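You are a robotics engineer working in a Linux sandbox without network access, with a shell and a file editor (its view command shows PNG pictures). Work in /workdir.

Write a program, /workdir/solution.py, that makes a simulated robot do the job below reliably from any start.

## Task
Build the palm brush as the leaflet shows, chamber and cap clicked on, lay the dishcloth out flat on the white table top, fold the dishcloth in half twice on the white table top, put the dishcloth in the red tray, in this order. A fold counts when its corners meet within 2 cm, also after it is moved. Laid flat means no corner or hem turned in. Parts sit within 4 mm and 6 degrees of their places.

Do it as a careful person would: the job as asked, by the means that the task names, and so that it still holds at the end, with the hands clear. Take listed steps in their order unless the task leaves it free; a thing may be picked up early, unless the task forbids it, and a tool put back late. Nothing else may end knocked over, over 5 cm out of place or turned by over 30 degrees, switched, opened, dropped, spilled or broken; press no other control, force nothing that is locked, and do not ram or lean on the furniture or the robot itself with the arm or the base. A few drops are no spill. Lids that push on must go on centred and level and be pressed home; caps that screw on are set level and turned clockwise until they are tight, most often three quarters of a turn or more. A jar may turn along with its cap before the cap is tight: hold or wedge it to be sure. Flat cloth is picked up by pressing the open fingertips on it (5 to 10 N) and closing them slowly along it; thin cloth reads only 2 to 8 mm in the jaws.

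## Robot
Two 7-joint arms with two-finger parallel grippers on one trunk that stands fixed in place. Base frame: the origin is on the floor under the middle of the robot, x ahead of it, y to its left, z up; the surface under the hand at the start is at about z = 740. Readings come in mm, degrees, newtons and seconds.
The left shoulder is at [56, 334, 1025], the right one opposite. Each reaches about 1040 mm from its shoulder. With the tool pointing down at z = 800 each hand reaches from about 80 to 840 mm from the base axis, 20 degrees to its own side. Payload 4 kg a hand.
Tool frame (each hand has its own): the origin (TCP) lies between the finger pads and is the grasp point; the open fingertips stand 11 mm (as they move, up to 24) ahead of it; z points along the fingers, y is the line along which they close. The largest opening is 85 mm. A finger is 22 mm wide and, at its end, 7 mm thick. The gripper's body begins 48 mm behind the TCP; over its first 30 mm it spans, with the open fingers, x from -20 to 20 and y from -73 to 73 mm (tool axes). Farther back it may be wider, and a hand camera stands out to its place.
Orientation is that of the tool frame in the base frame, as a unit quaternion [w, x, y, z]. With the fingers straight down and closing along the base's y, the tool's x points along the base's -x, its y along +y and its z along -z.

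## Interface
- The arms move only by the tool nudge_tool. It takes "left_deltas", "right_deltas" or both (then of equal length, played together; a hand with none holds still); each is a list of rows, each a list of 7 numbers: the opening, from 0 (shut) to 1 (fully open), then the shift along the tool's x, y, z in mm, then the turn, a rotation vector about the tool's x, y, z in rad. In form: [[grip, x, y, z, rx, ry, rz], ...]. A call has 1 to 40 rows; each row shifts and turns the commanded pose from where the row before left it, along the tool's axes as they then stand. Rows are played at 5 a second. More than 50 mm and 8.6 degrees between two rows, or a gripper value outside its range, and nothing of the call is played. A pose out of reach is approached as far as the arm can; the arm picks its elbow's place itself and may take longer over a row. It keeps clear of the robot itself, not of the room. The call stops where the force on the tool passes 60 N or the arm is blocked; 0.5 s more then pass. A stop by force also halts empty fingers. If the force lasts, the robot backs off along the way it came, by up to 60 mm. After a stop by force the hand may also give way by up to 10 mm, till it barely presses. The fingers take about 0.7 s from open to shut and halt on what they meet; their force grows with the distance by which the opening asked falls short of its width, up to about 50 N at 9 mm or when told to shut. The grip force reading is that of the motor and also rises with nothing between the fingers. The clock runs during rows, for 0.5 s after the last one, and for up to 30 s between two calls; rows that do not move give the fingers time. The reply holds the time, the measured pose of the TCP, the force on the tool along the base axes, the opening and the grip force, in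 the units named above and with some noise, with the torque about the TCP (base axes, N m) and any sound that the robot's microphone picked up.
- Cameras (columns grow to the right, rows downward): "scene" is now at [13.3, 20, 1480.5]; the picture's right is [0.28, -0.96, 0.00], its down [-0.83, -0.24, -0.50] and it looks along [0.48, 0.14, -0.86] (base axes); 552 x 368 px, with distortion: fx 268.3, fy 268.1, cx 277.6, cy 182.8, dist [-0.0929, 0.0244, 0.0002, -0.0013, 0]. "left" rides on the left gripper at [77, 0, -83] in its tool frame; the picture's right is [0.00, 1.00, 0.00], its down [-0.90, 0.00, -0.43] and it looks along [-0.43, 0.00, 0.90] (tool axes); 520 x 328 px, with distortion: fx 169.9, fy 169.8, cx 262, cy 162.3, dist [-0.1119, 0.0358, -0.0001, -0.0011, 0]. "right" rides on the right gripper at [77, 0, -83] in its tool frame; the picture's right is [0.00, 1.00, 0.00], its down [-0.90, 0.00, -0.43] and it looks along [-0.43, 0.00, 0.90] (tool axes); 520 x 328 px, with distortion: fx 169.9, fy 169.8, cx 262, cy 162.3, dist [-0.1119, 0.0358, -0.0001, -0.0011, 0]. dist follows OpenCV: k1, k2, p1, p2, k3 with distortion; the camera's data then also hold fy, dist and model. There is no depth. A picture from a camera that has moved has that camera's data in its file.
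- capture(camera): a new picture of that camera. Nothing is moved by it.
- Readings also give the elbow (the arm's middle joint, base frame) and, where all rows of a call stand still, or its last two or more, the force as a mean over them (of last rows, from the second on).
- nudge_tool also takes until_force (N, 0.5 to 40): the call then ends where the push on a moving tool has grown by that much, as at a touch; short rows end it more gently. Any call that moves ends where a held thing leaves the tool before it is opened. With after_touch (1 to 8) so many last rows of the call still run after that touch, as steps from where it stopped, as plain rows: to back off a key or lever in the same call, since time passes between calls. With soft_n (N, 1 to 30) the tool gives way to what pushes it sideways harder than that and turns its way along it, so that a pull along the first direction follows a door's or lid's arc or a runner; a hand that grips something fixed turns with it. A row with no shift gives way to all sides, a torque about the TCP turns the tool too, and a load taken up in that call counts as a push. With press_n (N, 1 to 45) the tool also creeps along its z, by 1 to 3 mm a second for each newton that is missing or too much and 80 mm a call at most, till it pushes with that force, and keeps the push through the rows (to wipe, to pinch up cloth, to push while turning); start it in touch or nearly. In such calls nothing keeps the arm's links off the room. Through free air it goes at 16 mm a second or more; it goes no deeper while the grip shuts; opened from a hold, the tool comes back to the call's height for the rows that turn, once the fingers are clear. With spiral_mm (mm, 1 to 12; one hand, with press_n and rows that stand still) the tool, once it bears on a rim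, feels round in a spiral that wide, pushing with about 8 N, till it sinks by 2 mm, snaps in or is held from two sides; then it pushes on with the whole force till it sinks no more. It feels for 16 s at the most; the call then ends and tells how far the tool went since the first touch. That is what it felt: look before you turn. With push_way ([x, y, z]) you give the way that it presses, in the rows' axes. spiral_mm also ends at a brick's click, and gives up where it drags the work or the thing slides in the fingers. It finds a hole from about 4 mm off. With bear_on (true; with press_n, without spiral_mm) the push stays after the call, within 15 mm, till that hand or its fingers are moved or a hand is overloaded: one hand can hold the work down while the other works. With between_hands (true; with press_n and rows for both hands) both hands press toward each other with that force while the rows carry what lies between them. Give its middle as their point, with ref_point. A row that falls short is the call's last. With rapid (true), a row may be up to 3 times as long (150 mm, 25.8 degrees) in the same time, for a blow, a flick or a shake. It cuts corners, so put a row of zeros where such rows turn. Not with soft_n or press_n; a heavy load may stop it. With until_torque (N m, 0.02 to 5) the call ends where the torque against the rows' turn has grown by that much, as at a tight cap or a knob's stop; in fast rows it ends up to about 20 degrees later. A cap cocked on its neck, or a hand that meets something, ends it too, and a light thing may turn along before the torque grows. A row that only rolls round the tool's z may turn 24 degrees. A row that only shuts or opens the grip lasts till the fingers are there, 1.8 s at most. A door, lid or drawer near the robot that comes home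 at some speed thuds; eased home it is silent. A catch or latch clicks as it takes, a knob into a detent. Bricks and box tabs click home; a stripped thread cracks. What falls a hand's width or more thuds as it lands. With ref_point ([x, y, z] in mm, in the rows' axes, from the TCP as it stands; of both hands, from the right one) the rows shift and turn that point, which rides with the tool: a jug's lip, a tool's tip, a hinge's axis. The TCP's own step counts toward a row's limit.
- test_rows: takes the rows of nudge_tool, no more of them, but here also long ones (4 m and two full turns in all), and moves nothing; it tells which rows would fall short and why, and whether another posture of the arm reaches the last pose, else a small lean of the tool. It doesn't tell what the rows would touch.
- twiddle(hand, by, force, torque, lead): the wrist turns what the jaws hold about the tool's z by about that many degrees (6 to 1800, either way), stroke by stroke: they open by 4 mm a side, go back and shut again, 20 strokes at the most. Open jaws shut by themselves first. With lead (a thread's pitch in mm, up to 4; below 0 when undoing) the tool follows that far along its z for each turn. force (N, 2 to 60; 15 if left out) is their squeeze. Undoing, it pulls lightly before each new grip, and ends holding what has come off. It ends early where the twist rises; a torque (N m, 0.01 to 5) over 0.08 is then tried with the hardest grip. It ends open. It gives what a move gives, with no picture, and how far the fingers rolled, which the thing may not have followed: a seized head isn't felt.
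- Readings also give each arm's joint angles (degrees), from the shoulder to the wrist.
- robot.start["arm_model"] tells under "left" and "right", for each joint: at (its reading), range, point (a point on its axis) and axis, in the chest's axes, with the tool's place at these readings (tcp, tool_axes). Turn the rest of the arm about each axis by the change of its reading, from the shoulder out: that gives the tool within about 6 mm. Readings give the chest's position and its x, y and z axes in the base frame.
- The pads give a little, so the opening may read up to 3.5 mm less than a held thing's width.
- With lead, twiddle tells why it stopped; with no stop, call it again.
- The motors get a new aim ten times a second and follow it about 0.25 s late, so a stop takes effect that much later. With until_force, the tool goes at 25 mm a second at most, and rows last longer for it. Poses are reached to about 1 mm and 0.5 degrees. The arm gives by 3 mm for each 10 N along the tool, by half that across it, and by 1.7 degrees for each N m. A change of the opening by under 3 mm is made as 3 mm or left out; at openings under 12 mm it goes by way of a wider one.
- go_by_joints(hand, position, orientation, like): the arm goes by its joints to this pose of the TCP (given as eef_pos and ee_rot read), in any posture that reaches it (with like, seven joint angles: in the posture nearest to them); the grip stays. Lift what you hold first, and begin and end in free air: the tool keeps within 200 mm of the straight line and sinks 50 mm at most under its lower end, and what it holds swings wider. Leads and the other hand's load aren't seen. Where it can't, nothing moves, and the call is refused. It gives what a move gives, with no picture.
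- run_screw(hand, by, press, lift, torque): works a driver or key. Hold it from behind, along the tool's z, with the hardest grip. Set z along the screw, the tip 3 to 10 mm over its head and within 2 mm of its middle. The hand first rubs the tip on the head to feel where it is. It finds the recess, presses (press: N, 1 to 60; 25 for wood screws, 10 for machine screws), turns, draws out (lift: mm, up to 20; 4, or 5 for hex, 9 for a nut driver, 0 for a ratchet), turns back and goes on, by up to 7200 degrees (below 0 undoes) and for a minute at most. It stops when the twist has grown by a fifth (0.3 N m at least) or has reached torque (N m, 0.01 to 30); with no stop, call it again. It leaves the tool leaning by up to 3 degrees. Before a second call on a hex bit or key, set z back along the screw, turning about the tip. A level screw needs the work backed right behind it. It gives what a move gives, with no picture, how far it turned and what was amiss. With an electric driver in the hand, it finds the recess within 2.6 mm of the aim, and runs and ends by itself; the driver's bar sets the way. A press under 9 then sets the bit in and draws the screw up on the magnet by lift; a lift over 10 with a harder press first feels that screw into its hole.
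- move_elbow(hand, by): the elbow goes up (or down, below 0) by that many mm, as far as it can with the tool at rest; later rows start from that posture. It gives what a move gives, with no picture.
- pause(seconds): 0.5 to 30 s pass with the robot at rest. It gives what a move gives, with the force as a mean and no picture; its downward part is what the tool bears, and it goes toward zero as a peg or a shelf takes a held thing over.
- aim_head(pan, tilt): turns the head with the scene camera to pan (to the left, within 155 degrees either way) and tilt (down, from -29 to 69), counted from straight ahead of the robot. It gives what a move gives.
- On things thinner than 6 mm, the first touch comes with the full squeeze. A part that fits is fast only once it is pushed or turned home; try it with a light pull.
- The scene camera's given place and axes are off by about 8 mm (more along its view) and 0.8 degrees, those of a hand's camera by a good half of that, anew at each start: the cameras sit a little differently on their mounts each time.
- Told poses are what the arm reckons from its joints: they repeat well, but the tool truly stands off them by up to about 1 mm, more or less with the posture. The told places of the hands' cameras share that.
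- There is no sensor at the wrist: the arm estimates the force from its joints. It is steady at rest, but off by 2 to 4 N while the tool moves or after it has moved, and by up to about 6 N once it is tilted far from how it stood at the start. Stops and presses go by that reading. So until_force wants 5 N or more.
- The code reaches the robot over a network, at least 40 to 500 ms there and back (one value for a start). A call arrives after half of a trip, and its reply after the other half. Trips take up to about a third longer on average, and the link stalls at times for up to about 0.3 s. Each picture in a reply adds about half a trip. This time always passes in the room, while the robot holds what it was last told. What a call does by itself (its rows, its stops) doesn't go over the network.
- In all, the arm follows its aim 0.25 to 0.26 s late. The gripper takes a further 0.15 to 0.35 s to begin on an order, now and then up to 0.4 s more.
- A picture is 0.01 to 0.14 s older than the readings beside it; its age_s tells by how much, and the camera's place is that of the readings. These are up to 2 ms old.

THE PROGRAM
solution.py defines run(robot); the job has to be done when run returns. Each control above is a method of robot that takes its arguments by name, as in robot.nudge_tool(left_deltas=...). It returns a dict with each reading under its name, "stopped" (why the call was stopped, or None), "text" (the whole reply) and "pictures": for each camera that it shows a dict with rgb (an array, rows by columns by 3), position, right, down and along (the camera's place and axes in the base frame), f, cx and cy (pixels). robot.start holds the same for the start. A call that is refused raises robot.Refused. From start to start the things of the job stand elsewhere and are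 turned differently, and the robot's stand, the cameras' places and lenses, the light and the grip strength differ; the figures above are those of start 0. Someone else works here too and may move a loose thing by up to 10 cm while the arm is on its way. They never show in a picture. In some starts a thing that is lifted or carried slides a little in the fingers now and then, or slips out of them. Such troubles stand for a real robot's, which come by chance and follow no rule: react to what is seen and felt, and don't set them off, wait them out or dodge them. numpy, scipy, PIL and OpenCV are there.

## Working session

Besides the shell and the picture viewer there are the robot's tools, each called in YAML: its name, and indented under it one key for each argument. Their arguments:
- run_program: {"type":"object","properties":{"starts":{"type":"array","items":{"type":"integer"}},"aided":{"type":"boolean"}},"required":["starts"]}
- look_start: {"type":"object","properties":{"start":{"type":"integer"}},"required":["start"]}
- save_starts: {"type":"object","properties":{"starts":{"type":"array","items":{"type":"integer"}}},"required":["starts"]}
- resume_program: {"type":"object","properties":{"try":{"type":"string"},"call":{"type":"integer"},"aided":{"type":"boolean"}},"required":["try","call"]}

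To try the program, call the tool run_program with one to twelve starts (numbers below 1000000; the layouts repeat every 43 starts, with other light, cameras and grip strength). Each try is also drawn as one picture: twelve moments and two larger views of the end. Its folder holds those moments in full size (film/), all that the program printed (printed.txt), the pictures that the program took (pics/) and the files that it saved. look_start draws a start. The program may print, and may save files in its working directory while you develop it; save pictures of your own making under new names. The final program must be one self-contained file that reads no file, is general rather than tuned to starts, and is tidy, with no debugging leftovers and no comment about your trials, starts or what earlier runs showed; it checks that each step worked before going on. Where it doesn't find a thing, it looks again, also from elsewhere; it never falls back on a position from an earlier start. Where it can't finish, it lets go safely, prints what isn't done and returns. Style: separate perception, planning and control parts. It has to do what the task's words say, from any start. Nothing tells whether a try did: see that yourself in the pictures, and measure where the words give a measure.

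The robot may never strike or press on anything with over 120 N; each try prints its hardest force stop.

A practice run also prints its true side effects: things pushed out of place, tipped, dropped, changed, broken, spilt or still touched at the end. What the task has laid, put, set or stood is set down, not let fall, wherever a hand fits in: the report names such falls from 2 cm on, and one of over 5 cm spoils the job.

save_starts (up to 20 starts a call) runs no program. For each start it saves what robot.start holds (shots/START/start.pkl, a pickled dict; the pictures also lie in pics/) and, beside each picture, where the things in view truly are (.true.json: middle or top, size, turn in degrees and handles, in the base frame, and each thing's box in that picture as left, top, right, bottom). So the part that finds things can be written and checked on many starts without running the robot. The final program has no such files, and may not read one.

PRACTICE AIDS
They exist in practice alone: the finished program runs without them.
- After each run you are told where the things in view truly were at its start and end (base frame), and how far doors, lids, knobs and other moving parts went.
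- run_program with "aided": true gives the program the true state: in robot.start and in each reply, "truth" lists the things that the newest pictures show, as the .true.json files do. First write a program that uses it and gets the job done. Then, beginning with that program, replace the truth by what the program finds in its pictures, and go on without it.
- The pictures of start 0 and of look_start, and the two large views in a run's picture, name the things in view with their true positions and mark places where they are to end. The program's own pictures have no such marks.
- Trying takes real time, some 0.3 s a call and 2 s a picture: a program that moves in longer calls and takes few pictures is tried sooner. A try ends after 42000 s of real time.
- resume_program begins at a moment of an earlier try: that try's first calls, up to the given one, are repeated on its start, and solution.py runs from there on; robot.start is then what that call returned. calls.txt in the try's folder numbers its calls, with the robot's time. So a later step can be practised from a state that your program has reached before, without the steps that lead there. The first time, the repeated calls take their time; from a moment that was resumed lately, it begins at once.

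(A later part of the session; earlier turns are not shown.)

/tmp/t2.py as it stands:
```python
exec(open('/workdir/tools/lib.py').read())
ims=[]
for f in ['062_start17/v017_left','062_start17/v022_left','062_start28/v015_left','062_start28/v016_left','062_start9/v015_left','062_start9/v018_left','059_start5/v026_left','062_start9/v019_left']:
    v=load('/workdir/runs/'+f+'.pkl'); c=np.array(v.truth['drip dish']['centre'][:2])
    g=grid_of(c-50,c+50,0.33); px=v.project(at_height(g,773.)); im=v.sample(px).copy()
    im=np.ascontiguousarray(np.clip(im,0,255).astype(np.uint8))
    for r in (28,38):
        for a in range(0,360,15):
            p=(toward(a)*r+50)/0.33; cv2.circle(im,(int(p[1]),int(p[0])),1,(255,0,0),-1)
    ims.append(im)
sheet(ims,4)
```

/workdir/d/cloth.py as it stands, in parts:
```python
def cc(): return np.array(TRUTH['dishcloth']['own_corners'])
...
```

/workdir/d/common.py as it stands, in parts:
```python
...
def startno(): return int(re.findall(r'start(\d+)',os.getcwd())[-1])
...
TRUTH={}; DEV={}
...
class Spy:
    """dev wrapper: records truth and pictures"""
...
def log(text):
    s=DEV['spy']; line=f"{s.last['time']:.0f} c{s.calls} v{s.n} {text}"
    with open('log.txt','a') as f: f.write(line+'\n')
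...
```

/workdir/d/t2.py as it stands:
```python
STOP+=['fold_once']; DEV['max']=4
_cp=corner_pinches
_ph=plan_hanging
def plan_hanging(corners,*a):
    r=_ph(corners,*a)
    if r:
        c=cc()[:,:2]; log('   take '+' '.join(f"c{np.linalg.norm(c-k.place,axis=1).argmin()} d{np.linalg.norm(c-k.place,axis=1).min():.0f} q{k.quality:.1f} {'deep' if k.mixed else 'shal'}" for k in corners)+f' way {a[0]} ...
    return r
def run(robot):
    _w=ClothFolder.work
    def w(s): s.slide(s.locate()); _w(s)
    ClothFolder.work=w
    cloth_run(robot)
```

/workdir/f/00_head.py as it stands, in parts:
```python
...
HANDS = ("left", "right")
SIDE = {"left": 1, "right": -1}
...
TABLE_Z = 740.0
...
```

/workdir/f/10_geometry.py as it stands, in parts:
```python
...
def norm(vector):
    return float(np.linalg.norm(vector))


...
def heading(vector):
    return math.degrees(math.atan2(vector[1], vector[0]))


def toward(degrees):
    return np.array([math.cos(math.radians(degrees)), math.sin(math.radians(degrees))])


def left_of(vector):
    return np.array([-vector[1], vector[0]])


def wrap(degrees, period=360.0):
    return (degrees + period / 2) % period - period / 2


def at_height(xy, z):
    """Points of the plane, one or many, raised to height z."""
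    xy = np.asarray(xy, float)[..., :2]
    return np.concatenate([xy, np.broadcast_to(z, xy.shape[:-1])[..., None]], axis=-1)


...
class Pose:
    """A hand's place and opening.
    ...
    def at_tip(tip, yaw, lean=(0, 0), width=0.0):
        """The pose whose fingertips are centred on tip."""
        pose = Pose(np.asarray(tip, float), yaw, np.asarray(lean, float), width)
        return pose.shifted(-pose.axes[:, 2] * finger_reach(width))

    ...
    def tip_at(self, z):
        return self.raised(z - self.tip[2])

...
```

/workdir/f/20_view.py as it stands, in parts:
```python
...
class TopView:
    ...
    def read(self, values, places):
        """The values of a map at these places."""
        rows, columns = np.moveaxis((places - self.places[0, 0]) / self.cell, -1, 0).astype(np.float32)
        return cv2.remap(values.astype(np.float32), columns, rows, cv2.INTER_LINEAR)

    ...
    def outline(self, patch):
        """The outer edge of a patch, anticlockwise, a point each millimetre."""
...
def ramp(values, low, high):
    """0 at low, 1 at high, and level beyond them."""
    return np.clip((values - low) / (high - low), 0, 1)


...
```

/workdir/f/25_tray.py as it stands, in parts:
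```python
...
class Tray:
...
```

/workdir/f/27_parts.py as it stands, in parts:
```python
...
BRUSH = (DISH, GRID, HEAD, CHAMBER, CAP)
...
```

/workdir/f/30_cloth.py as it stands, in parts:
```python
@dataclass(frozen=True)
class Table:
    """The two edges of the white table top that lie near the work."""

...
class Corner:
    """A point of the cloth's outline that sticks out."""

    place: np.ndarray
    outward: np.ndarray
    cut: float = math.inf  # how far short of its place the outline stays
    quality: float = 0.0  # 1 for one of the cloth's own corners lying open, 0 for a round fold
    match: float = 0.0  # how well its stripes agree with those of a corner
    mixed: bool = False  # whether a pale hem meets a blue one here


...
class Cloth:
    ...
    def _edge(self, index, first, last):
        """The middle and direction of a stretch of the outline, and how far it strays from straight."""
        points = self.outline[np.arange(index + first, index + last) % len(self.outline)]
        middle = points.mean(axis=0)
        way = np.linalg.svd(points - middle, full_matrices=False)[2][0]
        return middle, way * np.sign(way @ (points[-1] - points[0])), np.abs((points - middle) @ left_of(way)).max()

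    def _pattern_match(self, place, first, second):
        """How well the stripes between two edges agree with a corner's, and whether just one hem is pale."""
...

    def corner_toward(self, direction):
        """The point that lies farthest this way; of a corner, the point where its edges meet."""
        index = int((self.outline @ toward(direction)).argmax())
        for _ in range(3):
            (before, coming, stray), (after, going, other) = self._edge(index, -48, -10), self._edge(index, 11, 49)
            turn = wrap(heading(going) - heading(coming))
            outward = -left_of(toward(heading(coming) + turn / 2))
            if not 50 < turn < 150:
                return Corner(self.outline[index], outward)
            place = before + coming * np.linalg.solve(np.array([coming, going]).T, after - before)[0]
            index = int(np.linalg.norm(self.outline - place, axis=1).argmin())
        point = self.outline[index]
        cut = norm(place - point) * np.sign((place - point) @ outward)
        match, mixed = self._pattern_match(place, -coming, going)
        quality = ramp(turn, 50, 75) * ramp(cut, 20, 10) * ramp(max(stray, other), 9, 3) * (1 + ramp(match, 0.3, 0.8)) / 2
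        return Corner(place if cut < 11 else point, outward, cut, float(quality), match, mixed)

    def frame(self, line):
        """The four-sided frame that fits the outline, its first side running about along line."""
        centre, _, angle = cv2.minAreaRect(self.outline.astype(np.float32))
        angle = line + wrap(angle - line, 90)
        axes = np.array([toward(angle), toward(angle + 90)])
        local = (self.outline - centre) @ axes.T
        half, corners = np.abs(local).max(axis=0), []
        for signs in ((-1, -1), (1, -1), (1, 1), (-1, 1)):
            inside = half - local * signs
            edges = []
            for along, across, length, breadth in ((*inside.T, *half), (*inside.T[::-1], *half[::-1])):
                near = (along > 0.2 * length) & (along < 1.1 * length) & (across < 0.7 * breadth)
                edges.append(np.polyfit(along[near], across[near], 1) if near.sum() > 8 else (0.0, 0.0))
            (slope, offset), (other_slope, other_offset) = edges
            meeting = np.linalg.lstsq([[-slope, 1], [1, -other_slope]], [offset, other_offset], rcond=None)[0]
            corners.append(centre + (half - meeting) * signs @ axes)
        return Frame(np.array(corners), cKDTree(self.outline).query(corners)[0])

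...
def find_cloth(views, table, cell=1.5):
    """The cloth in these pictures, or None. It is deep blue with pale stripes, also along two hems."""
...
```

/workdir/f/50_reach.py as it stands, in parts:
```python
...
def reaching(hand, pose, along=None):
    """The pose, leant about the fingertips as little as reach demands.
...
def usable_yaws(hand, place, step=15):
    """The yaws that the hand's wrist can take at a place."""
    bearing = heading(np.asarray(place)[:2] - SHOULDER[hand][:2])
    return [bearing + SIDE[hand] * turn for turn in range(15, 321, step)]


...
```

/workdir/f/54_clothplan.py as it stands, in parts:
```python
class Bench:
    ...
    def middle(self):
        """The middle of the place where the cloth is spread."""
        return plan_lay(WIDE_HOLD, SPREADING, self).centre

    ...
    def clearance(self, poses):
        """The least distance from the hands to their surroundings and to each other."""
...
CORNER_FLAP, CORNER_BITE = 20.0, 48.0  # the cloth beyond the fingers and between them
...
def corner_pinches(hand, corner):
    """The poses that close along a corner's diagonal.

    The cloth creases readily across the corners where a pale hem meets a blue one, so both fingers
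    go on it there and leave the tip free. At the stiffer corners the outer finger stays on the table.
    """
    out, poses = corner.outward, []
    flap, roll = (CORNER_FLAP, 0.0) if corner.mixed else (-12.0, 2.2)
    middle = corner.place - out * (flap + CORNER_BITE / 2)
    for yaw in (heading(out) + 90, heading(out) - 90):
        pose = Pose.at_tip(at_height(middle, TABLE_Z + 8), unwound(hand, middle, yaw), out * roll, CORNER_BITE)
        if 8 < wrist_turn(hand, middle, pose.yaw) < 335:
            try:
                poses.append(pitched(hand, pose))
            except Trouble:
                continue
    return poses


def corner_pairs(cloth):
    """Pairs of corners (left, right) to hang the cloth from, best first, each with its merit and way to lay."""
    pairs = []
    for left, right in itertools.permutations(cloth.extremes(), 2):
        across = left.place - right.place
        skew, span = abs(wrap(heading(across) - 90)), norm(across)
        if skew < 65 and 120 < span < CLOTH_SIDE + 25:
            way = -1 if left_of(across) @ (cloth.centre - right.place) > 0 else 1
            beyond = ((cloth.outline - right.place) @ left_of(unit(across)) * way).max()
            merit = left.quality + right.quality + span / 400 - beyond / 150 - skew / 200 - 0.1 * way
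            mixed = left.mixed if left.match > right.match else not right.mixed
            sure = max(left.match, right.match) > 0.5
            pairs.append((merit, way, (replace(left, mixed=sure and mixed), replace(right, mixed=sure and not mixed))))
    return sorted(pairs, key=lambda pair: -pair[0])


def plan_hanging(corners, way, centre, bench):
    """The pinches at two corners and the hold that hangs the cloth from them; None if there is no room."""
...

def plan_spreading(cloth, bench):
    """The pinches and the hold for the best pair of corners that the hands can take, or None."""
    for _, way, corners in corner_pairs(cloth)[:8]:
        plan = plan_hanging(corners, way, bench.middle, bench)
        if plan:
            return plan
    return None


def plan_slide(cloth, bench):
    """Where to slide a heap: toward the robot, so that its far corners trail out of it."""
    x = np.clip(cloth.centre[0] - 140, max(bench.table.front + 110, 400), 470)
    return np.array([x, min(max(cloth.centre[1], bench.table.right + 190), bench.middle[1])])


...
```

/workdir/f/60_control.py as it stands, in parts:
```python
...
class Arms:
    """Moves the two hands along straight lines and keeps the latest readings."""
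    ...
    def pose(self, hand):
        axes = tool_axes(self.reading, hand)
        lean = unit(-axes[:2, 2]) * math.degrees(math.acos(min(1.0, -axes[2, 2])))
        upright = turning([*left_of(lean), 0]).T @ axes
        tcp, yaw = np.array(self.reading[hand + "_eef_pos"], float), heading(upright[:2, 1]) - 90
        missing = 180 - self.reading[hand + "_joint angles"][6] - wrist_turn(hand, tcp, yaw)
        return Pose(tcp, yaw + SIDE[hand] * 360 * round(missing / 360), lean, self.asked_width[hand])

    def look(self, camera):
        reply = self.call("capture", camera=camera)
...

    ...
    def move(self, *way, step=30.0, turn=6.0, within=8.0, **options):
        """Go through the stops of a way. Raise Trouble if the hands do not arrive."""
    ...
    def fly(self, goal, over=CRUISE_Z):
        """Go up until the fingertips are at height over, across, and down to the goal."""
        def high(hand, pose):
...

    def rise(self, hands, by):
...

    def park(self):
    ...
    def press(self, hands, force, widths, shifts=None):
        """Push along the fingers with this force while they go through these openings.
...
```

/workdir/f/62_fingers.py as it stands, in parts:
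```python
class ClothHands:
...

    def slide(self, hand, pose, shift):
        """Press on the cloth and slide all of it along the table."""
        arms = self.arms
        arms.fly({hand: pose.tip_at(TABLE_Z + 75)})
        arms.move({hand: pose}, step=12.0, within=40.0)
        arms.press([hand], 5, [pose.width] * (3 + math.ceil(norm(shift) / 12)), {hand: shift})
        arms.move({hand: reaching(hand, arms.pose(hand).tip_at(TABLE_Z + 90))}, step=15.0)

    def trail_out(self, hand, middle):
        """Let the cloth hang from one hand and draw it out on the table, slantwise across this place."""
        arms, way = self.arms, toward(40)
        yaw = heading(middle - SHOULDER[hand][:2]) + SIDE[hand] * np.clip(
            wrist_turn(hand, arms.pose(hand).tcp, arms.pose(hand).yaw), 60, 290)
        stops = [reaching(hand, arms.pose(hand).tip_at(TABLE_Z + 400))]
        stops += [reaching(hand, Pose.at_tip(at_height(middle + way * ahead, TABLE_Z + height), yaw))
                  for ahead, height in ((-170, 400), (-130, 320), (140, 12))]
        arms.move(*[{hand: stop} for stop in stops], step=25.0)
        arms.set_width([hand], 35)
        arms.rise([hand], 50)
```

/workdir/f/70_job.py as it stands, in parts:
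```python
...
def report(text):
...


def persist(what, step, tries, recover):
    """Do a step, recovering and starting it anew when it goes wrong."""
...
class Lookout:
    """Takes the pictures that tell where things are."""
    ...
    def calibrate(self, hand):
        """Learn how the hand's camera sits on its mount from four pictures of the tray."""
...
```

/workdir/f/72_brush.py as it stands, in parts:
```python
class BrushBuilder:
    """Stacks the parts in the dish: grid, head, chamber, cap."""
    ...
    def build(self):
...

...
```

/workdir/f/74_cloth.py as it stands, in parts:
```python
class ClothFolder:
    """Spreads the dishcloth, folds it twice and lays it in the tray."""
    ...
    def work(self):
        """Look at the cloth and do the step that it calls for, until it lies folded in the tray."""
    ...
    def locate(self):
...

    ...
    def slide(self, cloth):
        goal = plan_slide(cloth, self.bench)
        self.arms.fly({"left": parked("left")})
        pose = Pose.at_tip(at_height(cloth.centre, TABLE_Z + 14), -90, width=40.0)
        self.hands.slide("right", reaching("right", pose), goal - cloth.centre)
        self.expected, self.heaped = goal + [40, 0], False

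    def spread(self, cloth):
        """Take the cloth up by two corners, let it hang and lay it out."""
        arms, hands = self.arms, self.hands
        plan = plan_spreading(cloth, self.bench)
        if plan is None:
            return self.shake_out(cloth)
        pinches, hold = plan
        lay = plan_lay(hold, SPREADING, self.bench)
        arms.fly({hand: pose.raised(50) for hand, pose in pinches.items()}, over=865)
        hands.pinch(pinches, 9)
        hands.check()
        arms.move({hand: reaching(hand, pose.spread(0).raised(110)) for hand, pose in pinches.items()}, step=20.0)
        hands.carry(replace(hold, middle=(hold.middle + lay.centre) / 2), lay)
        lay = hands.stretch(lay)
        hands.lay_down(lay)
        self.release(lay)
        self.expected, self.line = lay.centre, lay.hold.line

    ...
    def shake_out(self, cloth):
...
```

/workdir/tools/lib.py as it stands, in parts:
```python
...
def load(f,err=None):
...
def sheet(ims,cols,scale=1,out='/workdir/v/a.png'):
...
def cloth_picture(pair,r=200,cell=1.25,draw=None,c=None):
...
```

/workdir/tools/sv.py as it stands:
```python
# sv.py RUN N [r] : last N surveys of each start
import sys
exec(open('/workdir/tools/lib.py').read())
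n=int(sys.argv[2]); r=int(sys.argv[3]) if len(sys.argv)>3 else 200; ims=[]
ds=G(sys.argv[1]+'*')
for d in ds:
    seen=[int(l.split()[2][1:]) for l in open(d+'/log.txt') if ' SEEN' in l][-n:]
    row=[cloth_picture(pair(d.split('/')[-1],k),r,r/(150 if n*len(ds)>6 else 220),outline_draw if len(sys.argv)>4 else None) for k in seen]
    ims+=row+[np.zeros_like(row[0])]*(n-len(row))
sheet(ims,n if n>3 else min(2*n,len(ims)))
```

```bash
cd /workdir && tools/lg 069 "SEEN|take|pinch \||dishcloth|!" 18 | grep -v unpinch | sed 's/ at \[[^]]*\]//' | cut -c1-120; python tools/sv.py 069 5 190
```

```text
== 069_start16
75 c33 v15 SEEN open 0.44 top 46 sides [151, 140, 171, 250] z [1, 1, 1, 2]
75 c33 v15    take c3 d2 q1.0 deep c2 d2 q1.0 shal way -1
88 c37 v15   pinch | l c3 [12, 14, -1] w2.3 f39 l0 | r c2 [0, 0, -1] w1.6 f39 l2
116 c51 v17 SEEN open 0.98 top 16 sides [289, 294, 290, 292] z [1, 1, 1, 3]
== 069_start25
63 c33 v15 SEEN open 0.3 top 54 sides [108, 105, 107, 173] z [1, 14, 1, 1]
63 c33 v15    take c3 d4 q0.7 shal c2 d42 q0.1 shal way -1
87 c39 v15   pinch | l c3 [1, 0, 0] w1.9 f44 l3 | r c2 [3, -28, 4] w2.9 f30 l2
117 c55 v17 SEEN open 0.9 top 25 sides [287, 293, 221, 264] z [1, 1, 3, 1]
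117 c55 v17    take c0 d4 q1.0 shal c1 d4 q1.0 deep way 1
129 c59 v17   pinch | l c0 [1, 1, 0] w1.7 f44 l3 | r c1 [-11, -18, -1] w2.4 f44 l0
153 c72 v19 SEEN open 0.98 top 17 sides [289, 291, 282, 279] z [2, 5, 15, 1]
153 c72 v19    take c3 d3 q0.8 deep c2 d10 q0.9 shal way -1
164 c76 v19   pinch | l c3 [21, 15, -1] w2.4 f26 l2 | r c2 [1, 1, -1] w1.9 f44 l2
188 c88 v21 SEEN open 0.98 top 13 sides [275, 289, 283, 274] z [2, 4, 8, 1]
== 069_start29
71 c34 v15 SEEN open 0.34 top 53 sides [184, 97, 161, 142] z [1, 1, 1, 1]
71 c34 v15    take c2 d5 q1.0 shal c1 d37 q0.0 deep way -1
104 c42 v15   pinch | l c2 [-1, 4, -3] w1.9 f41 l14 | r c1 [-20, -44, -6] w4.8 f26 l1
121 c49 v15   ! ['stopped in row 31 (left hand): the arm was blocked; the commanded pose is now the measured one']
121 c49 v15 dishcloth: a move ended early (stopped in row 31 (left hand): the arm was blocked; the commanded pose is now
132 c54 v17 SEEN open 0.33 top 46 gaps [-1, 55, 1] [-91, -190, 2]
132 c54 v17    take c3 d12 q0.3 deep c1 d43 q0.9 shal way 1
162 c62 v17   pinch | l c3 [-27, 23, -4] w3.1 f27 l0 | r c1 [18, 3, -2] w2.4 f41 l3
187 c73 v19 SEEN open 0.51 top 38 sides [90, 194, 179, 208] z [7, 1, 1, 2]
187 c73 v19    take c0 d3 q0.7 deep c1 d121 q0.8 shal way 1
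208 c79 v19   pinch | l c0 [-16, 12, -1] w1.9 f40 l0 | r w2.4 f38 l3
234 c90 v21 SEEN open 0.64 top 32 sides [184, 121, 200, 233] z [1, 2, 3, 3]
234 c90 v21    take c3 d46 q0.3 shal c2 d36 q0.0 shal way -1
248 c94 v21   pinch | l c3 [-24, 26, -1] w2.4 f41 l3 | r c2 [1, -28, 16] w1.7 f41 l2
277 c105 v23 SEEN open 0.92 top 21 sides [234, 234, 285, 249] z [1, 7, 19, 2]
== 069_start31
78 c35 v15 SEEN open 0.36 top 50 sides [165, 80, 148, 174] z [1, 2, 1, 1]
78 c35 v15    take c3 d4 q0.5 deep c2 d3 q1.0 shal way -1
97 c39 v15   pinch | l c3 [31, 9, -1] w3.6 f45 l1 | r c2 [-4, -5, 0] w2.0 f45 l2
126 c50 v17 SEEN open 0.73 top 34 sides [246, 209, 283, 177] z [2, 1, 1, 1]
126 c50 v17    take c3 d8 q0.5 deep c2 d8 q1.0 shal way -1
158 c58 v17   pinch | l c3 [21, 28, -2] w3.6 f44 l6 | r c2 [-9, -13, 15] w2.0 f44 l2
187 c69 v19 SEEN open 0.64 top 28 sides [223, 145, 289, 183] z [4, 1, 1, 1]
187 c69 v19    take c3 d19 q0.5 deep c2 d6 q1.0 shal way -1
218 c77 v19   pinch | l c3 [8, 24, -6] w3.6 f43 l10 | r c2 [-1, -1, 0] w2.0 f28 l2
236 c83 v19   ! ['stopped in row 31 (right hand): the arm was blocked; the commanded pose is now the measured one']
236 c83 v19 dishcloth: a move ended early (stopped in row 31 (right hand): the arm was blocked; the commanded pose is no
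247 c88 v21 SEEN open 0.61 top 40 sides [182, 196, 263, 188] z [1, 1, 1, 1]
247 c88 v21    take c0 d12 q0.9 shal c1 d3 q1.0 deep way 1
270 c92 v21   pinch | l c0 [-7, -4, 0] w1.7 f44 l3 | r c1 [-13, -15, -1] w2.3 f45 l0
304 c109 v23 SEEN open 0.97 top 18 sides [282, 280, 272, 276] z [6, 2, 1, 15]
== 069_start40
70 c33 v15 SEEN open 0.42 top 45 sides [158, 126, 160, 222] z [1, 1, 5, 1]
70 c33 v15    take c3 d5 q1.0 deep c2 d2 q1.0 shal way -1
87 c37 v15   pinch | l c3 [7, 18, -1] w2.4 f45 l1 | r c2 [-3, -7, 10] w1.5 f44 l2
116 c53 v17 SEEN open 0.99 top 8 sides [293, 293, 289, 291] z [1, 1, 2, 3]
== 069_start8
68 c33 v15 SEEN open 0.32 top 52 sides [182, 132, 135, 161] z [1, 2, 1, 19]
68 c33 v15    take c0 d40 q0.7 deep c2 d1 q1.0 shal way 1
88 c39 v15   pinch | l c0 [1, 26, -6] w5.2 f40 l1 | r c2 [4, 3, 1] w2.4 f39 l2
123 c57 v17 SEEN open 0.5 top 46 sides [217, 130, 257, 290] z [1, 1, 1, 4]
123 c57 v17    take c3 d4 q1.0 deep c2 d3 q0.8 shal way -1
160 c65 v17   pinch | l c3 [21, 2, -1] w2.4 f40 l0 | r c2 [1, 0, 5] w2.0 f25 l3
185 c77 v19 SEEN open 0.9 top 43 sides [243, 270, 293, 289] z [1, 4, 1, 3]
185 c77 v19    take c3 d4 q1.0 deep c2 d4 q0.9 shal way -1
196 c81 v19   pinch | l c3 [16, 13, -1] w2.4 f40 l1 | r c2 [-2, -2, 0] w2.0 f40 l2
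221 c94 v21 SEEN open 0.92 top 43 sides [248, 287, 289, 287] z [3, 4, 4, 1]
221 c94 v21    take c0 d12 q0.4 shal c1 d4 q1.0 deep way 1
231 c98 v21   pinch | l c0 [11, 9, 15] w2.0 f40 l3 | r c1 [-14, -11, -1] w2.4 f39 l0
256 c110 v23 SEEN open 0.93 top 29 sides [278, 286, 288, 284] z [11, 6, 4, 2]
```

View /workdir/v/a.png

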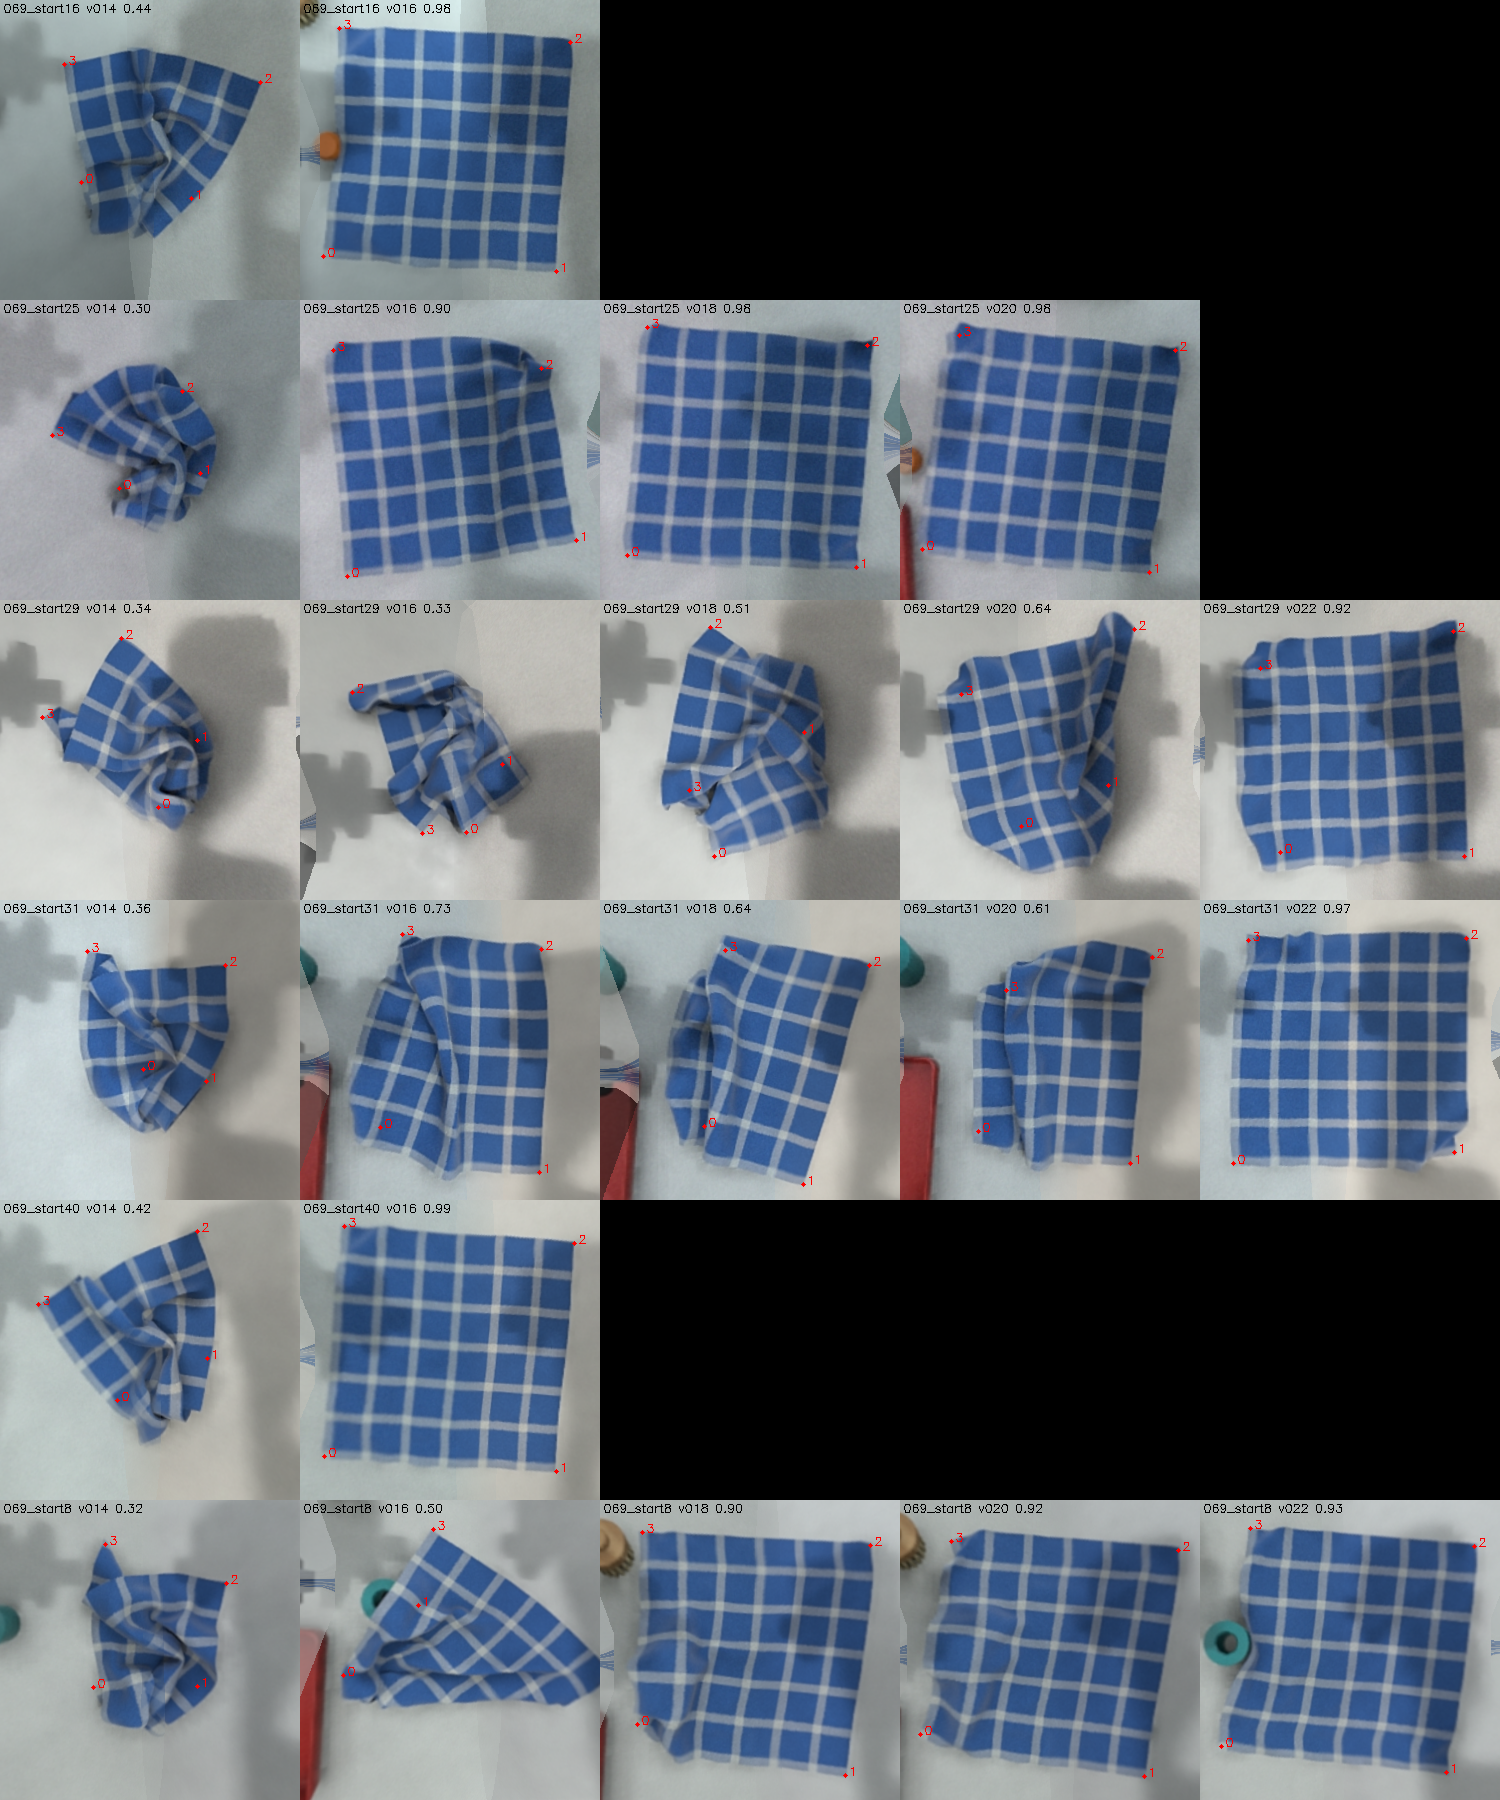

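```bash
cd /workdir
cat > tools/ed.py <<'E'
def sub(f,a,b,n=1):
    f='/workdir/'+f; s=open(f).read(); assert a in s,(f,a); open(f,'w').write(s.replace(a,b,n))
def between(f,a,b,new):
    """replace from the start of a up to (not including) b"""
    f='/workdir/'+f; s=open(f).read(); i=s.index(a); j=s.index(b,i+1) if b else len(s); open(f,'w').write(s[:i]+new+s[j:])
E
python - <<'E'
exec(open('/workdir/tools/ed.py').read())
f='f/30_cloth.py'
between(f,'    def corner_toward','    def frame','''    def _bend(self, index, near, far):
        """Where the stretches of outline on either side of a point meet: place, directions, turn and stray."""
        (before, coming, stray), (after, going, other) = self._edge(index, -far, -near), self._edge(index, near, far)
        place = before + coming * np.linalg.lstsq(np.array([coming, going]).T, after - before, rcond=None)[0][0]
        return place, coming, going, wrap(heading(going) - heading(coming)), max(stray, other)

    def corner_toward(self, direction):
        """The point that lies farthest this way; of a corner, the point where its edges meet."""
        index = int((self.outline @ toward(direction)).argmax())
        _, coming, _, turn, _ = self._bend(index, 3, 22)
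        tip = Corner(self.outline[index], -left_of(toward(heading(coming) + turn / 2)), 0.45 * ramp(turn, 35, 90))
        for _ in range(3):
            place, coming, going, turn, stray = self._bend(index, 10, 48)
            if not 50 < turn < 150:
                return tip
            index = int(np.linalg.norm(self.outline - place, axis=1).argmin())
        point, outward = self.outline[index], -left_of(toward(heading(coming) + turn / 2))
        cut = norm(place - point) * np.sign((place - point) @ outward)
        match, mixed = self._pattern_match(place, -coming, going)
        quality = ramp(turn, 50, 75) * ramp(cut, 20, 10) * ramp(stray, 9, 3) * (1 + 2 * ramp(match, 0.4, 0.82)) / 3
        corner = Corner(place if cut < 11 else point, outward, float(quality), match > 0.65 and not mixed)
        return max(tip, corner, key=lambda found: found.quality)

''')
between(f,'    cut: float = math.inf','\n\n@dataclass','''    quality: float  # 1 for one of the cloth's own corners lying open, 0 for a round fold
    even: bool = False  # whether two hems of the same colour meet here
''')
f='f/54_clothplan.py'
sub(f,'flap, roll = (CORNER_FLAP, 0.0) if corner.mixed else (-12.0, 2.2)','flap, roll = (-12.0, 2.2) if corner.even else (CORNER_FLAP, 0.0)')
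between(f,'            mixed = left.mixed if','    return sorted(pairs','''            pairs.append((merit, way, (left, right)))
''')
between(f,'def plan_spreading','def plan_slide','''def plan_spreading(cloth, bench, quality):
    """The pinches and the hold for the best pair of neighbouring corners of this quality, or None."""
    for _, way, (left, right) in corner_pairs(cloth)[:8]:
        if min(left.quality, right.quality) >= quality and (left.even != right.even or not quality):
            plan = plan_hanging((left, right), way, bench.middle, bench)
            if plan:
                return plan
    return None


def plan_presses(starts, ends, bench):
    """Poses in which the closed hands can slide between these places, clear of all else; or None."""
    options = []
    for hand, start, end in zip(HANDS, starts, ends):
        poses = []
        for yaw in usable_yaws(hand, start, 45)[1:]:
            lean = max((reaching(hand, Pose.at_tip(at_height(place, TABLE_Z), yaw)).lean for place in (start, end)), key=norm)
            poses.append([Pose.at_tip(at_height(place, TABLE_Z + 10), yaw, lean) for place in (start, end)])
        options.append(poses)
    gap, best = max(((min(bench.clearance(dict(zip(HANDS, stop))) for stop in zip(*pair)), pair)
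                     for pair in itertools.product(*options)), key=lambda plan: plan[0])
    return {hand: way[0] for hand, way in zip(HANDS, best)} if gap > 6 else None


def plan_drawing(cloth, bench):
    """Where to press on two tips of the cloth and how to draw them apart, away from the rest of it; or None."""
    for _, way, corners in corner_pairs(cloth)[:6]:
        starts = np.array([corner.place - corner.outward * 12 for corner in corners])
        x = np.clip(-way * ((-way * starts[:, 0]).max() + 25), bench.table.front + 60, 640)
        ends = np.array([[x, bench.middle[1] + SIDE[hand] * 135] for hand in HANDS])
        poses = plan_presses(starts, ends, bench)
        if poses:
            return poses, dict(zip(HANDS, ends - starts))
    return None


''')
f='f/62_fingers.py'
between(f,'    def slide','    def trail_out','''    def drag(self, poses, shifts):
        """Press on the cloth and slide it along the table."""
        arms, width = self.arms, max(pose.width for pose in poses.values())
        arms.fly({hand: reaching(hand, pose.tip_at(TABLE_Z + 75)) for hand, pose in poses.items()}, over=865)
        arms.move(poses, step=12.0, within=40.0)
        arms.press(poses, 5, [width] * (3 + math.ceil(max(map(norm, shifts.values())) / 12)), shifts)
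        arms.rise(poses, 80)

''')
f='f/74_cloth.py'
sub(f,'''self.hands.slide("right", reaching("right", pose), goal - cloth.centre)''','''self.hands.drag({"right": reaching("right", pose)}, {"right": goal - cloth.centre})''')
sub(f,'''        plan = plan_spreading(cloth, self.bench)
        if plan is None:
            return self.shake_out(cloth)
''','''        plan = plan_spreading(cloth, self.bench, 0.8)
        if plan is None:
            return self.draw_apart(cloth)
''')
sub(f,'''    def spread(self, cloth):''','''    def draw_apart(self, cloth):
        """Pull two tips out of the heap."""
        plan = plan_drawing(cloth, self.bench)
        if plan is None:
            return self.shake_out(cloth)
        self.hands.drag(*plan)
        self.expected = cloth.centre + sum(plan[1].values()) / 3

    def spread(self, cloth):''')
sub('d/t2.py',"{'deep' if k.mixed else 'shal'}","{'shal' if k.even else 'deep'}")
sub('d/t2.py','def run(robot):','''_pp=plan_presses
def plan_presses(starts,ends,b):
    r=_pp(starts,ends,b); c=cc()[:,:2]
    log('   draw '+' '.join(f"c{np.linalg.norm(c-k,axis=1).argmin()} d{np.linalg.norm(c-k,axis=1).min():.0f} {(e-k).astype(int)}" for k,e in zip(starts,ends))+f' {bool(r)}')
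    return r
def run(robot):''')
E
grep -n "def ramp" -A4 f/*.py; python - <<'E'
exec(open('/workdir/tools/lib.py').read())
L=[('069_start29',15),('069_start31',15),('069_start25',15),('069_start8',15),('069_start16',15),('069_start40',15),('067_start36',15),('069_start8',17)]
sheet([cloth_picture(pair(d,n),170,170/120,outline_draw) for d,n in L],4)
for d,n in L:
    c=find_cloth([load(f) for f in pair(d,n)],Table(215,-640)); m,w,(a,b)=corner_pairs(c)[0]; print(d,'%.2f %.2f'%(a.quality,b.quality),a.even,b.even,w)
E
```

```text
f/20_view.py:133:def ramp(values, low, high):
f/20_view.py-134-    """0 at low, 1 at high, and level beyond them."""
f/20_view.py-135-    return np.clip((values - low) / (high - low), 0, 1)
f/20_view.py-136-
f/20_view.py-137-
069_start29 0.45 0.98 False True -1
069_start31 0.40 1.00 False True -1
069_start25 0.45 0.45 False False 1
069_start8 0.45 0.97 False True -1
069_start16 1.00 0.91 False True -1
069_start40 0.99 1.00 False True -1
067_start36 1.00 1.00 False True -1
069_start8 1.00 1.00 False True -1
```

View /workdir/v/a.png

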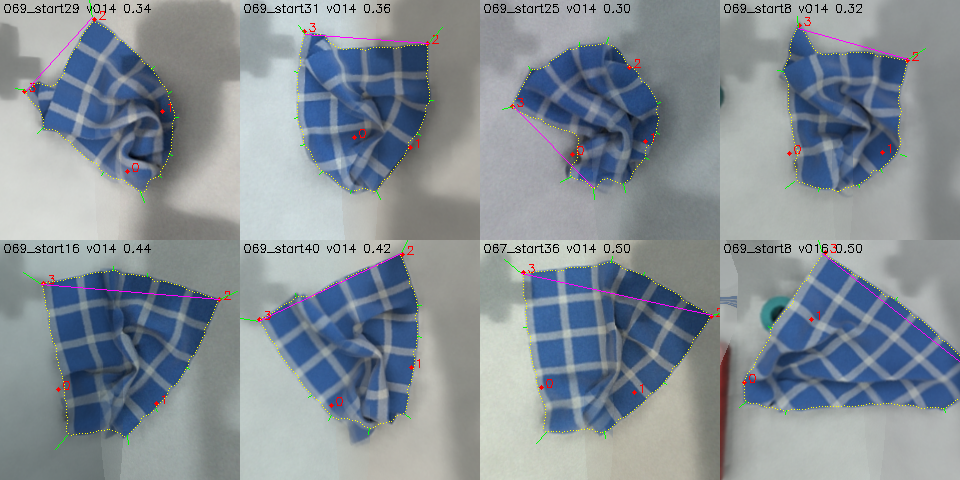

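```bash
cd /workdir && cat f/72_brush.py d/brush.py; python - <<'E'
import json,numpy as np
out=[]
for s in range(43):
    t=json.load(open([f for f in __import__('glob').glob(f'shots/{s}/pics/*scene.true.json')+__import__('glob').glob(f'shots/{s}/*scene.true.json')][0]))
    t=t['things'] if isinstance(t,dict) else t
    c=[x for x in t if x['name']=='dishcloth']
    if not c: continue
    c=c[0]; oc=np.array(c['own_corners']); d=np.linalg.norm(oc[:,:2]-c['centre'][:2],axis=1)
    out.append((int(min(d[2:])),s,int(100*c['lies_open'])))
print(sorted(out))
E
```

```text
class BrushBuilder:
    """Stacks the parts in the dish: grid, head, chamber, cap."""

    def __init__(self, arms, lookout):
        self.arms, self.lookout = arms, lookout
        self.columns = np.zeros((0, 3))
        self.place = None  # of the brush
        self.on_top = None  # the part that was last let go on the brush
        self.held = None  # the hand that holds a part, and the pose at which it took it

    def build(self):
        for below, part in zip((DISH, DISH, HEAD, CHAMBER), BRUSH[1:]):
            persist(f"fit the {part.name}", lambda: self.fit(part, below), 5, self.let_go)
            report(f"The {part.name} is in place.")

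    def fit(self, part, below):
        if self.on_top is part:
            self.on_top = None
            source = at_height(self.place, TABLE_Z + part.seat_height)
        else:
            source = self.survey(part, below)
        target = at_height(self.place, TABLE_Z + max(part.seat_height, 24))
        hand, take, put = plan_transfer(part, source, target, self.columns)
        centre = self.measure(hand, part, source, take.yaw, take.width)
        self.pick(hand, part, take.shifted(at_height(centre - source[:2], 0.0)))
        snaps = self.arms.snaps
        self.set_down(hand, part, below, put.shifted(-at_height(self.place, 0.0)))
        self.on_top = part
        if part.clicks and self.arms.snaps == snaps:
            hand = self.push_home(part)
        self.place = self.measure(hand, part, at_height(self.place, TABLE_Z + part.seat_height),
                                  self.arms.pose(hand).yaw, FULL_OPEN)
        if part.clicks and self.arms.snaps == snaps:
            raise Trouble(f"the {part.name} did not click")

    def survey(self, part, below):
        """Find the brush, the next part and whatever is in the way; return the part's place."""
        self.place = self.lookout.locate(below, TABLE_Z + below.seat_height)
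        source = self.lookout.locate(part, TABLE_Z, avoid=[self.place])
        view = self.lookout.overview()
        known = [(self.place, DISH.diameter / 2, DISH.height),
                 (self.place, below.diameter / 2, below.seat_height + below.height)]
        for other in BRUSH[BRUSH.index(part) + 1:]:
            place = find_part(view, other, avoid=[self.place, source])
            known += [] if place is None else [(place, other.diameter / 2, other.height)]
        self.columns = away_from(find_clutter(view), source, part.diameter / 2 + 22)
        for place, radius, height in known:
            self.columns = away_from(self.columns, place, radius + 15)
        self.columns = np.vstack([self.columns] + [columns_of(place, radius, TABLE_Z + height)
                                                   for place, radius, height in known])
        return at_height(source, TABLE_Z)

    def measure(self, hand, part, place, yaw, width, hanging=0.0):
        """The exact centre of a part whose underside is at about this place."""
        tip_z = max(place[2] + part.height + 15, TABLE_Z + 65) + hanging
        over = max(tip_z, self.columns[:, 2].max() + 15 + hanging)
        for _ in range(3):
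            pose = plan_view(hand, place[:2], tip_z, yaw, width, Obstacles(self.columns, place[:2]))
            self.arms.fly({hand: pose}, over)
            view = self.arms.look(hand)
            rough = find_part(view, part, (place[:2] - 25, place[:2] + 25), place[2])
            centre = None if rough is None else fit_circle(view, part, rough, place[2])
            if centre is None:
                break
            if norm(centre - view.position[:2]) < 14:
                return centre
            place = at_height(centre, place[2])
        raise Trouble(f"the {part.name} is not where it was seen")

    def pick(self, hand, part, take):
        arms = self.arms
        arms.fly({hand: take.raised(38)}, over=arms.pose(hand).tip[2])
        arms.move({hand: take}, step=5.0, within=2.5, until_force=12)
        arms.settle({hand: take})
        self.held = hand, take.spread(part.diameter)
        arms.move({hand: self.held[1].opened(part.diameter - 9)})
        arms.set_width([hand], part.diameter - 9)
        if abs(arms.width(hand) - part.diameter + 0.6) > 2.5:
            raise Trouble(f"the fingers missed the {part.name}")
        arms.rise([hand], 40)

    def set_down(self, hand, part, below, offset):
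        """Set the held part on the one below; offset is the pose for that, less the brush's place."""
        arms, width = self.arms, part.diameter - 9
        self.place = self.measure(hand, below, at_height(self.place, TABLE_Z + below.seat_height),
                                  offset.yaw, width, hanging=part.grip_height)
        if not arms.holds(hand):
            raise Trouble(f"the {part.name} slipped out of the fingers")
        put = offset.shifted(at_height(self.place, 0.0)).spread(part.diameter).opened(width)
        arms.fly({hand: put.raised(30)}, over=put.tip[2] + 30)
        arms.settle({hand: put.raised(19 if part is CAP else 15)})
        arms.press_down(hand, 7, 12)
        short = arms.pose(hand).tcp[2] - put.tcp[2]
        report(f"  set down {short:.1f} high")
        if short > 5.5:
            arms.rise([hand], 25)
            raise Trouble(f"the {part.name} did not go in")
        arms.set_width([hand], part.diameter + 10)
        self.held = None
        arms.rise([hand], 35)

    def push_home(self, part):
        """Push on the part's top with the fingertips; return the hand that did it."""
        arms = self.arms
        top = at_height(self.place, TABLE_Z + part.seat_height + part.height)
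        hand, push = plan_push(top, 26.0 if part is CHAMBER else 6.0, self.columns)
        if norm(arms.pose(hand).tip - top) > 100:
            arms.park()
        arms.fly({hand: push.raised(20)}, over=top[2] + 15)
        arms.settle({hand: push.raised(6)})
        arms.push_until_snap(hand)
        arms.rise([hand], 20)
        return hand

    def let_go(self):
        """Put a part that is still held back where it was taken, and open the hand."""
        if self.held:
            (hand, take), self.held = self.held, None
            if self.arms.holds(hand):
                self.arms.fly({hand: take.raised(20).opened(self.arms.asked_width[hand])},
                              over=self.arms.pose(hand).tip[2])
                self.arms.press_down(hand, 7, 10)
            self.arms.set_width([hand], min(take.width + 16, FULL_OPEN))
            self.arms.rise([hand], 40)
def tr(n): t=TRUTH.get(n); return t and (t['centre'],t['tilt'])
_m=BrushBuilder.measure
def _measure(s,hand,part,*a,**k):
    c=_m(s,hand,part,*a,**k); p=s.arms.pose(hand); t=TRUTH.get(part.name)
    log(f"    {hand} {part.name} err {c-t['centre'][:2] if t else c} fit {np.array(fit_circle.info)} lean {norm(p.lean):.0f}"); return c
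BrushBuilder.measure=_measure
_p=BrushBuilder.pick
def _pick(s,hand,part,take):
    log(f"    pick lean {norm(take.lean):.0f} turn {wrist_turn(hand,take.tcp,take.yaw):.0f} clear {Obstacles(s.columns,take.tip[:2]).clearance(take):.0f}"); _p(s,hand,part,take)
BrushBuilder.pick=_pick
def run(robot):
    robot=Spy(robot); A=Arms(robot); L=Lookout(A)
    for h in HANDS: persist('calibrate',lambda:L.calibrate(h),3,A.park)
    log(str(A.mount_error))
    try: BrushBuilder(A,L).build()
    except Trouble as t: log(f'FAILED {t}')
    L.overview(); log(str([tr(p.name) for p in BRUSH]))
[(68, 24, 28), (76, 7, 30), (79, 27, 28), (83, 5, 26), (84, 25, 28), (94, 16, 34), (94, 29, 28), (96, 26, 32), (98, 8, 25), (100, 38, 30), (102, 3, 28), (104, 33, 32), (105, 15, 32), (105, 18, 36), (105, 30, 28), (106, 39, 32), (108, 13, 28), (109, 36, 39), (113, 6, 33), (113, 17, 36), (113, 20, 31), (117, 2, 30), (118, 21, 35), (121, 10, 38), (121, 22, 28), (122, 12, 27), (122, 23, 32), (124, 37, 34), (125, 4, 30), (125, 11, 35), (126, 31, 30), (129, 14, 36), (129, 28, 33), (130, 32, 28), (132, 19, 37), (135, 0, 34), (135, 35, 40), (142, 1, 33), (143, 40, 40), (144, 41, 38), (146, 9, 39), (147, 34, 40), (148, 42, 40)]
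```

```bash
cd /workdir && cat > f/80_run.py <<'E'
def run(robot):
    arms = Arms(robot)
    undone = ["build the palm brush", "lay the dishcloth flat, fold it twice and put it in the tray"]
    try:
        lookout = Lookout(arms)
        for hand in HANDS:
            persist(f"calibrate the {hand} camera", lambda: lookout.calibrate(hand), 3, arms.park)
        builder = BrushBuilder(arms, lookout)
        builder.build()
        undone.pop(0)
        ClothFolder(arms, lookout, builder.place).work()
        arms.park()
        report("The job is done.")
    except Trouble as trouble:
        report(f"Giving up: {trouble}. Not done: {'; '.join(undone)}.")
E
cat > d/full.py <<'E'
_run=run
_ph=plan_hanging
def _near(p): c=cc()[:,:2]; d=np.linalg.norm(c-p,axis=1); return f"c{d.argmin()} d{d.min():.0f}"
def plan_hanging(corners,*a):
    r=_ph(corners,*a)
    if r: log('   take '+' '.join(f"{_near(k.place)} q{k.quality:.1f} {'shal' if k.even else 'deep'}" for k in corners)+f' way {a[0]}')
    return r
_pp=plan_presses
def plan_presses(starts,ends,b):
    r=_pp(starts,ends,b)
    log('   draw '+' '.join(f"{_near(k)} {(e-k).astype(int)}" for k,e in zip(starts,ends))+f' {bool(r)}')
    return r
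_w=ClothFolder.work
def _work(s):
    DEV['F']=s; T=[TRUTH[p.name] for p in BRUSH]
    log('BRUSH '+str([(round(float(np.hypot(*(np.array(t['centre'][:2])-T[0]['centre'][:2]))),1),round(t['centre'][2]),round(t.get('tilt',0))) for t in T]))
    pickle.dump({'table':vars(s.bench.table),'tray':vars(s.bench.tray),'brush':np.array(T[0]['centre'][:2]),'err':s.arms.mount_error},open('bench.pkl','wb'))
    if s.heaped: s.slide(s.locate())
    _w(s)
ClothFolder.work=_work
def run(robot):
    try: _run(Spy(robot))
    except Done: log('stopped'); DEV['arms'].park()
def resumed(robot,src):
    """a ClothFolder for a resumed try"""
    d=pickle.load(open(f'/workdir/runs/{src}_start{startno()}/bench.pkl','rb'))
    A=Arms(Spy(robot)); A.mount_error=d['err']
    L=Lookout.__new__(Lookout); L.arms=A; L.last=None
    found=iter([Table(**d['table']),Tray(**{k:v for k,v in d['tray'].items() if k in Tray.__dataclass_fields__})])
    L.search=lambda *a: next(found)
    F=ClothFolder(A,L,d['brush']); del L.search
    F.heaped=False; A.look('left'); F.expected=np.array(TRUTH['dishcloth']['centre'][:2]); DEV['F']=F
    return F
E
echo "STOP+=['fold_once']; DEV['max']=5" > d/t2.py; grep -n "class Tray" -B1 -A12 f/25_tray.py | head -30; ./mk cloth full t2
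```

```text
1-@dataclass(frozen=True)
2:class Tray:
3-    centre: np.ndarray
4-    yaw: float  # of its longer sides
5-
6-    @property
7-    def axes(self):
8-        return np.array([toward(self.yaw), toward(self.yaw + 90)])
9-
10-    @property
11-    def corners(self):
12-        signs = np.array([[1, 1], [-1, 1], [-1, -1], [1, -1]])
13-        return self.centre + signs * np.array(TRAY_SIZE) / 2 @ self.axes
14-
```

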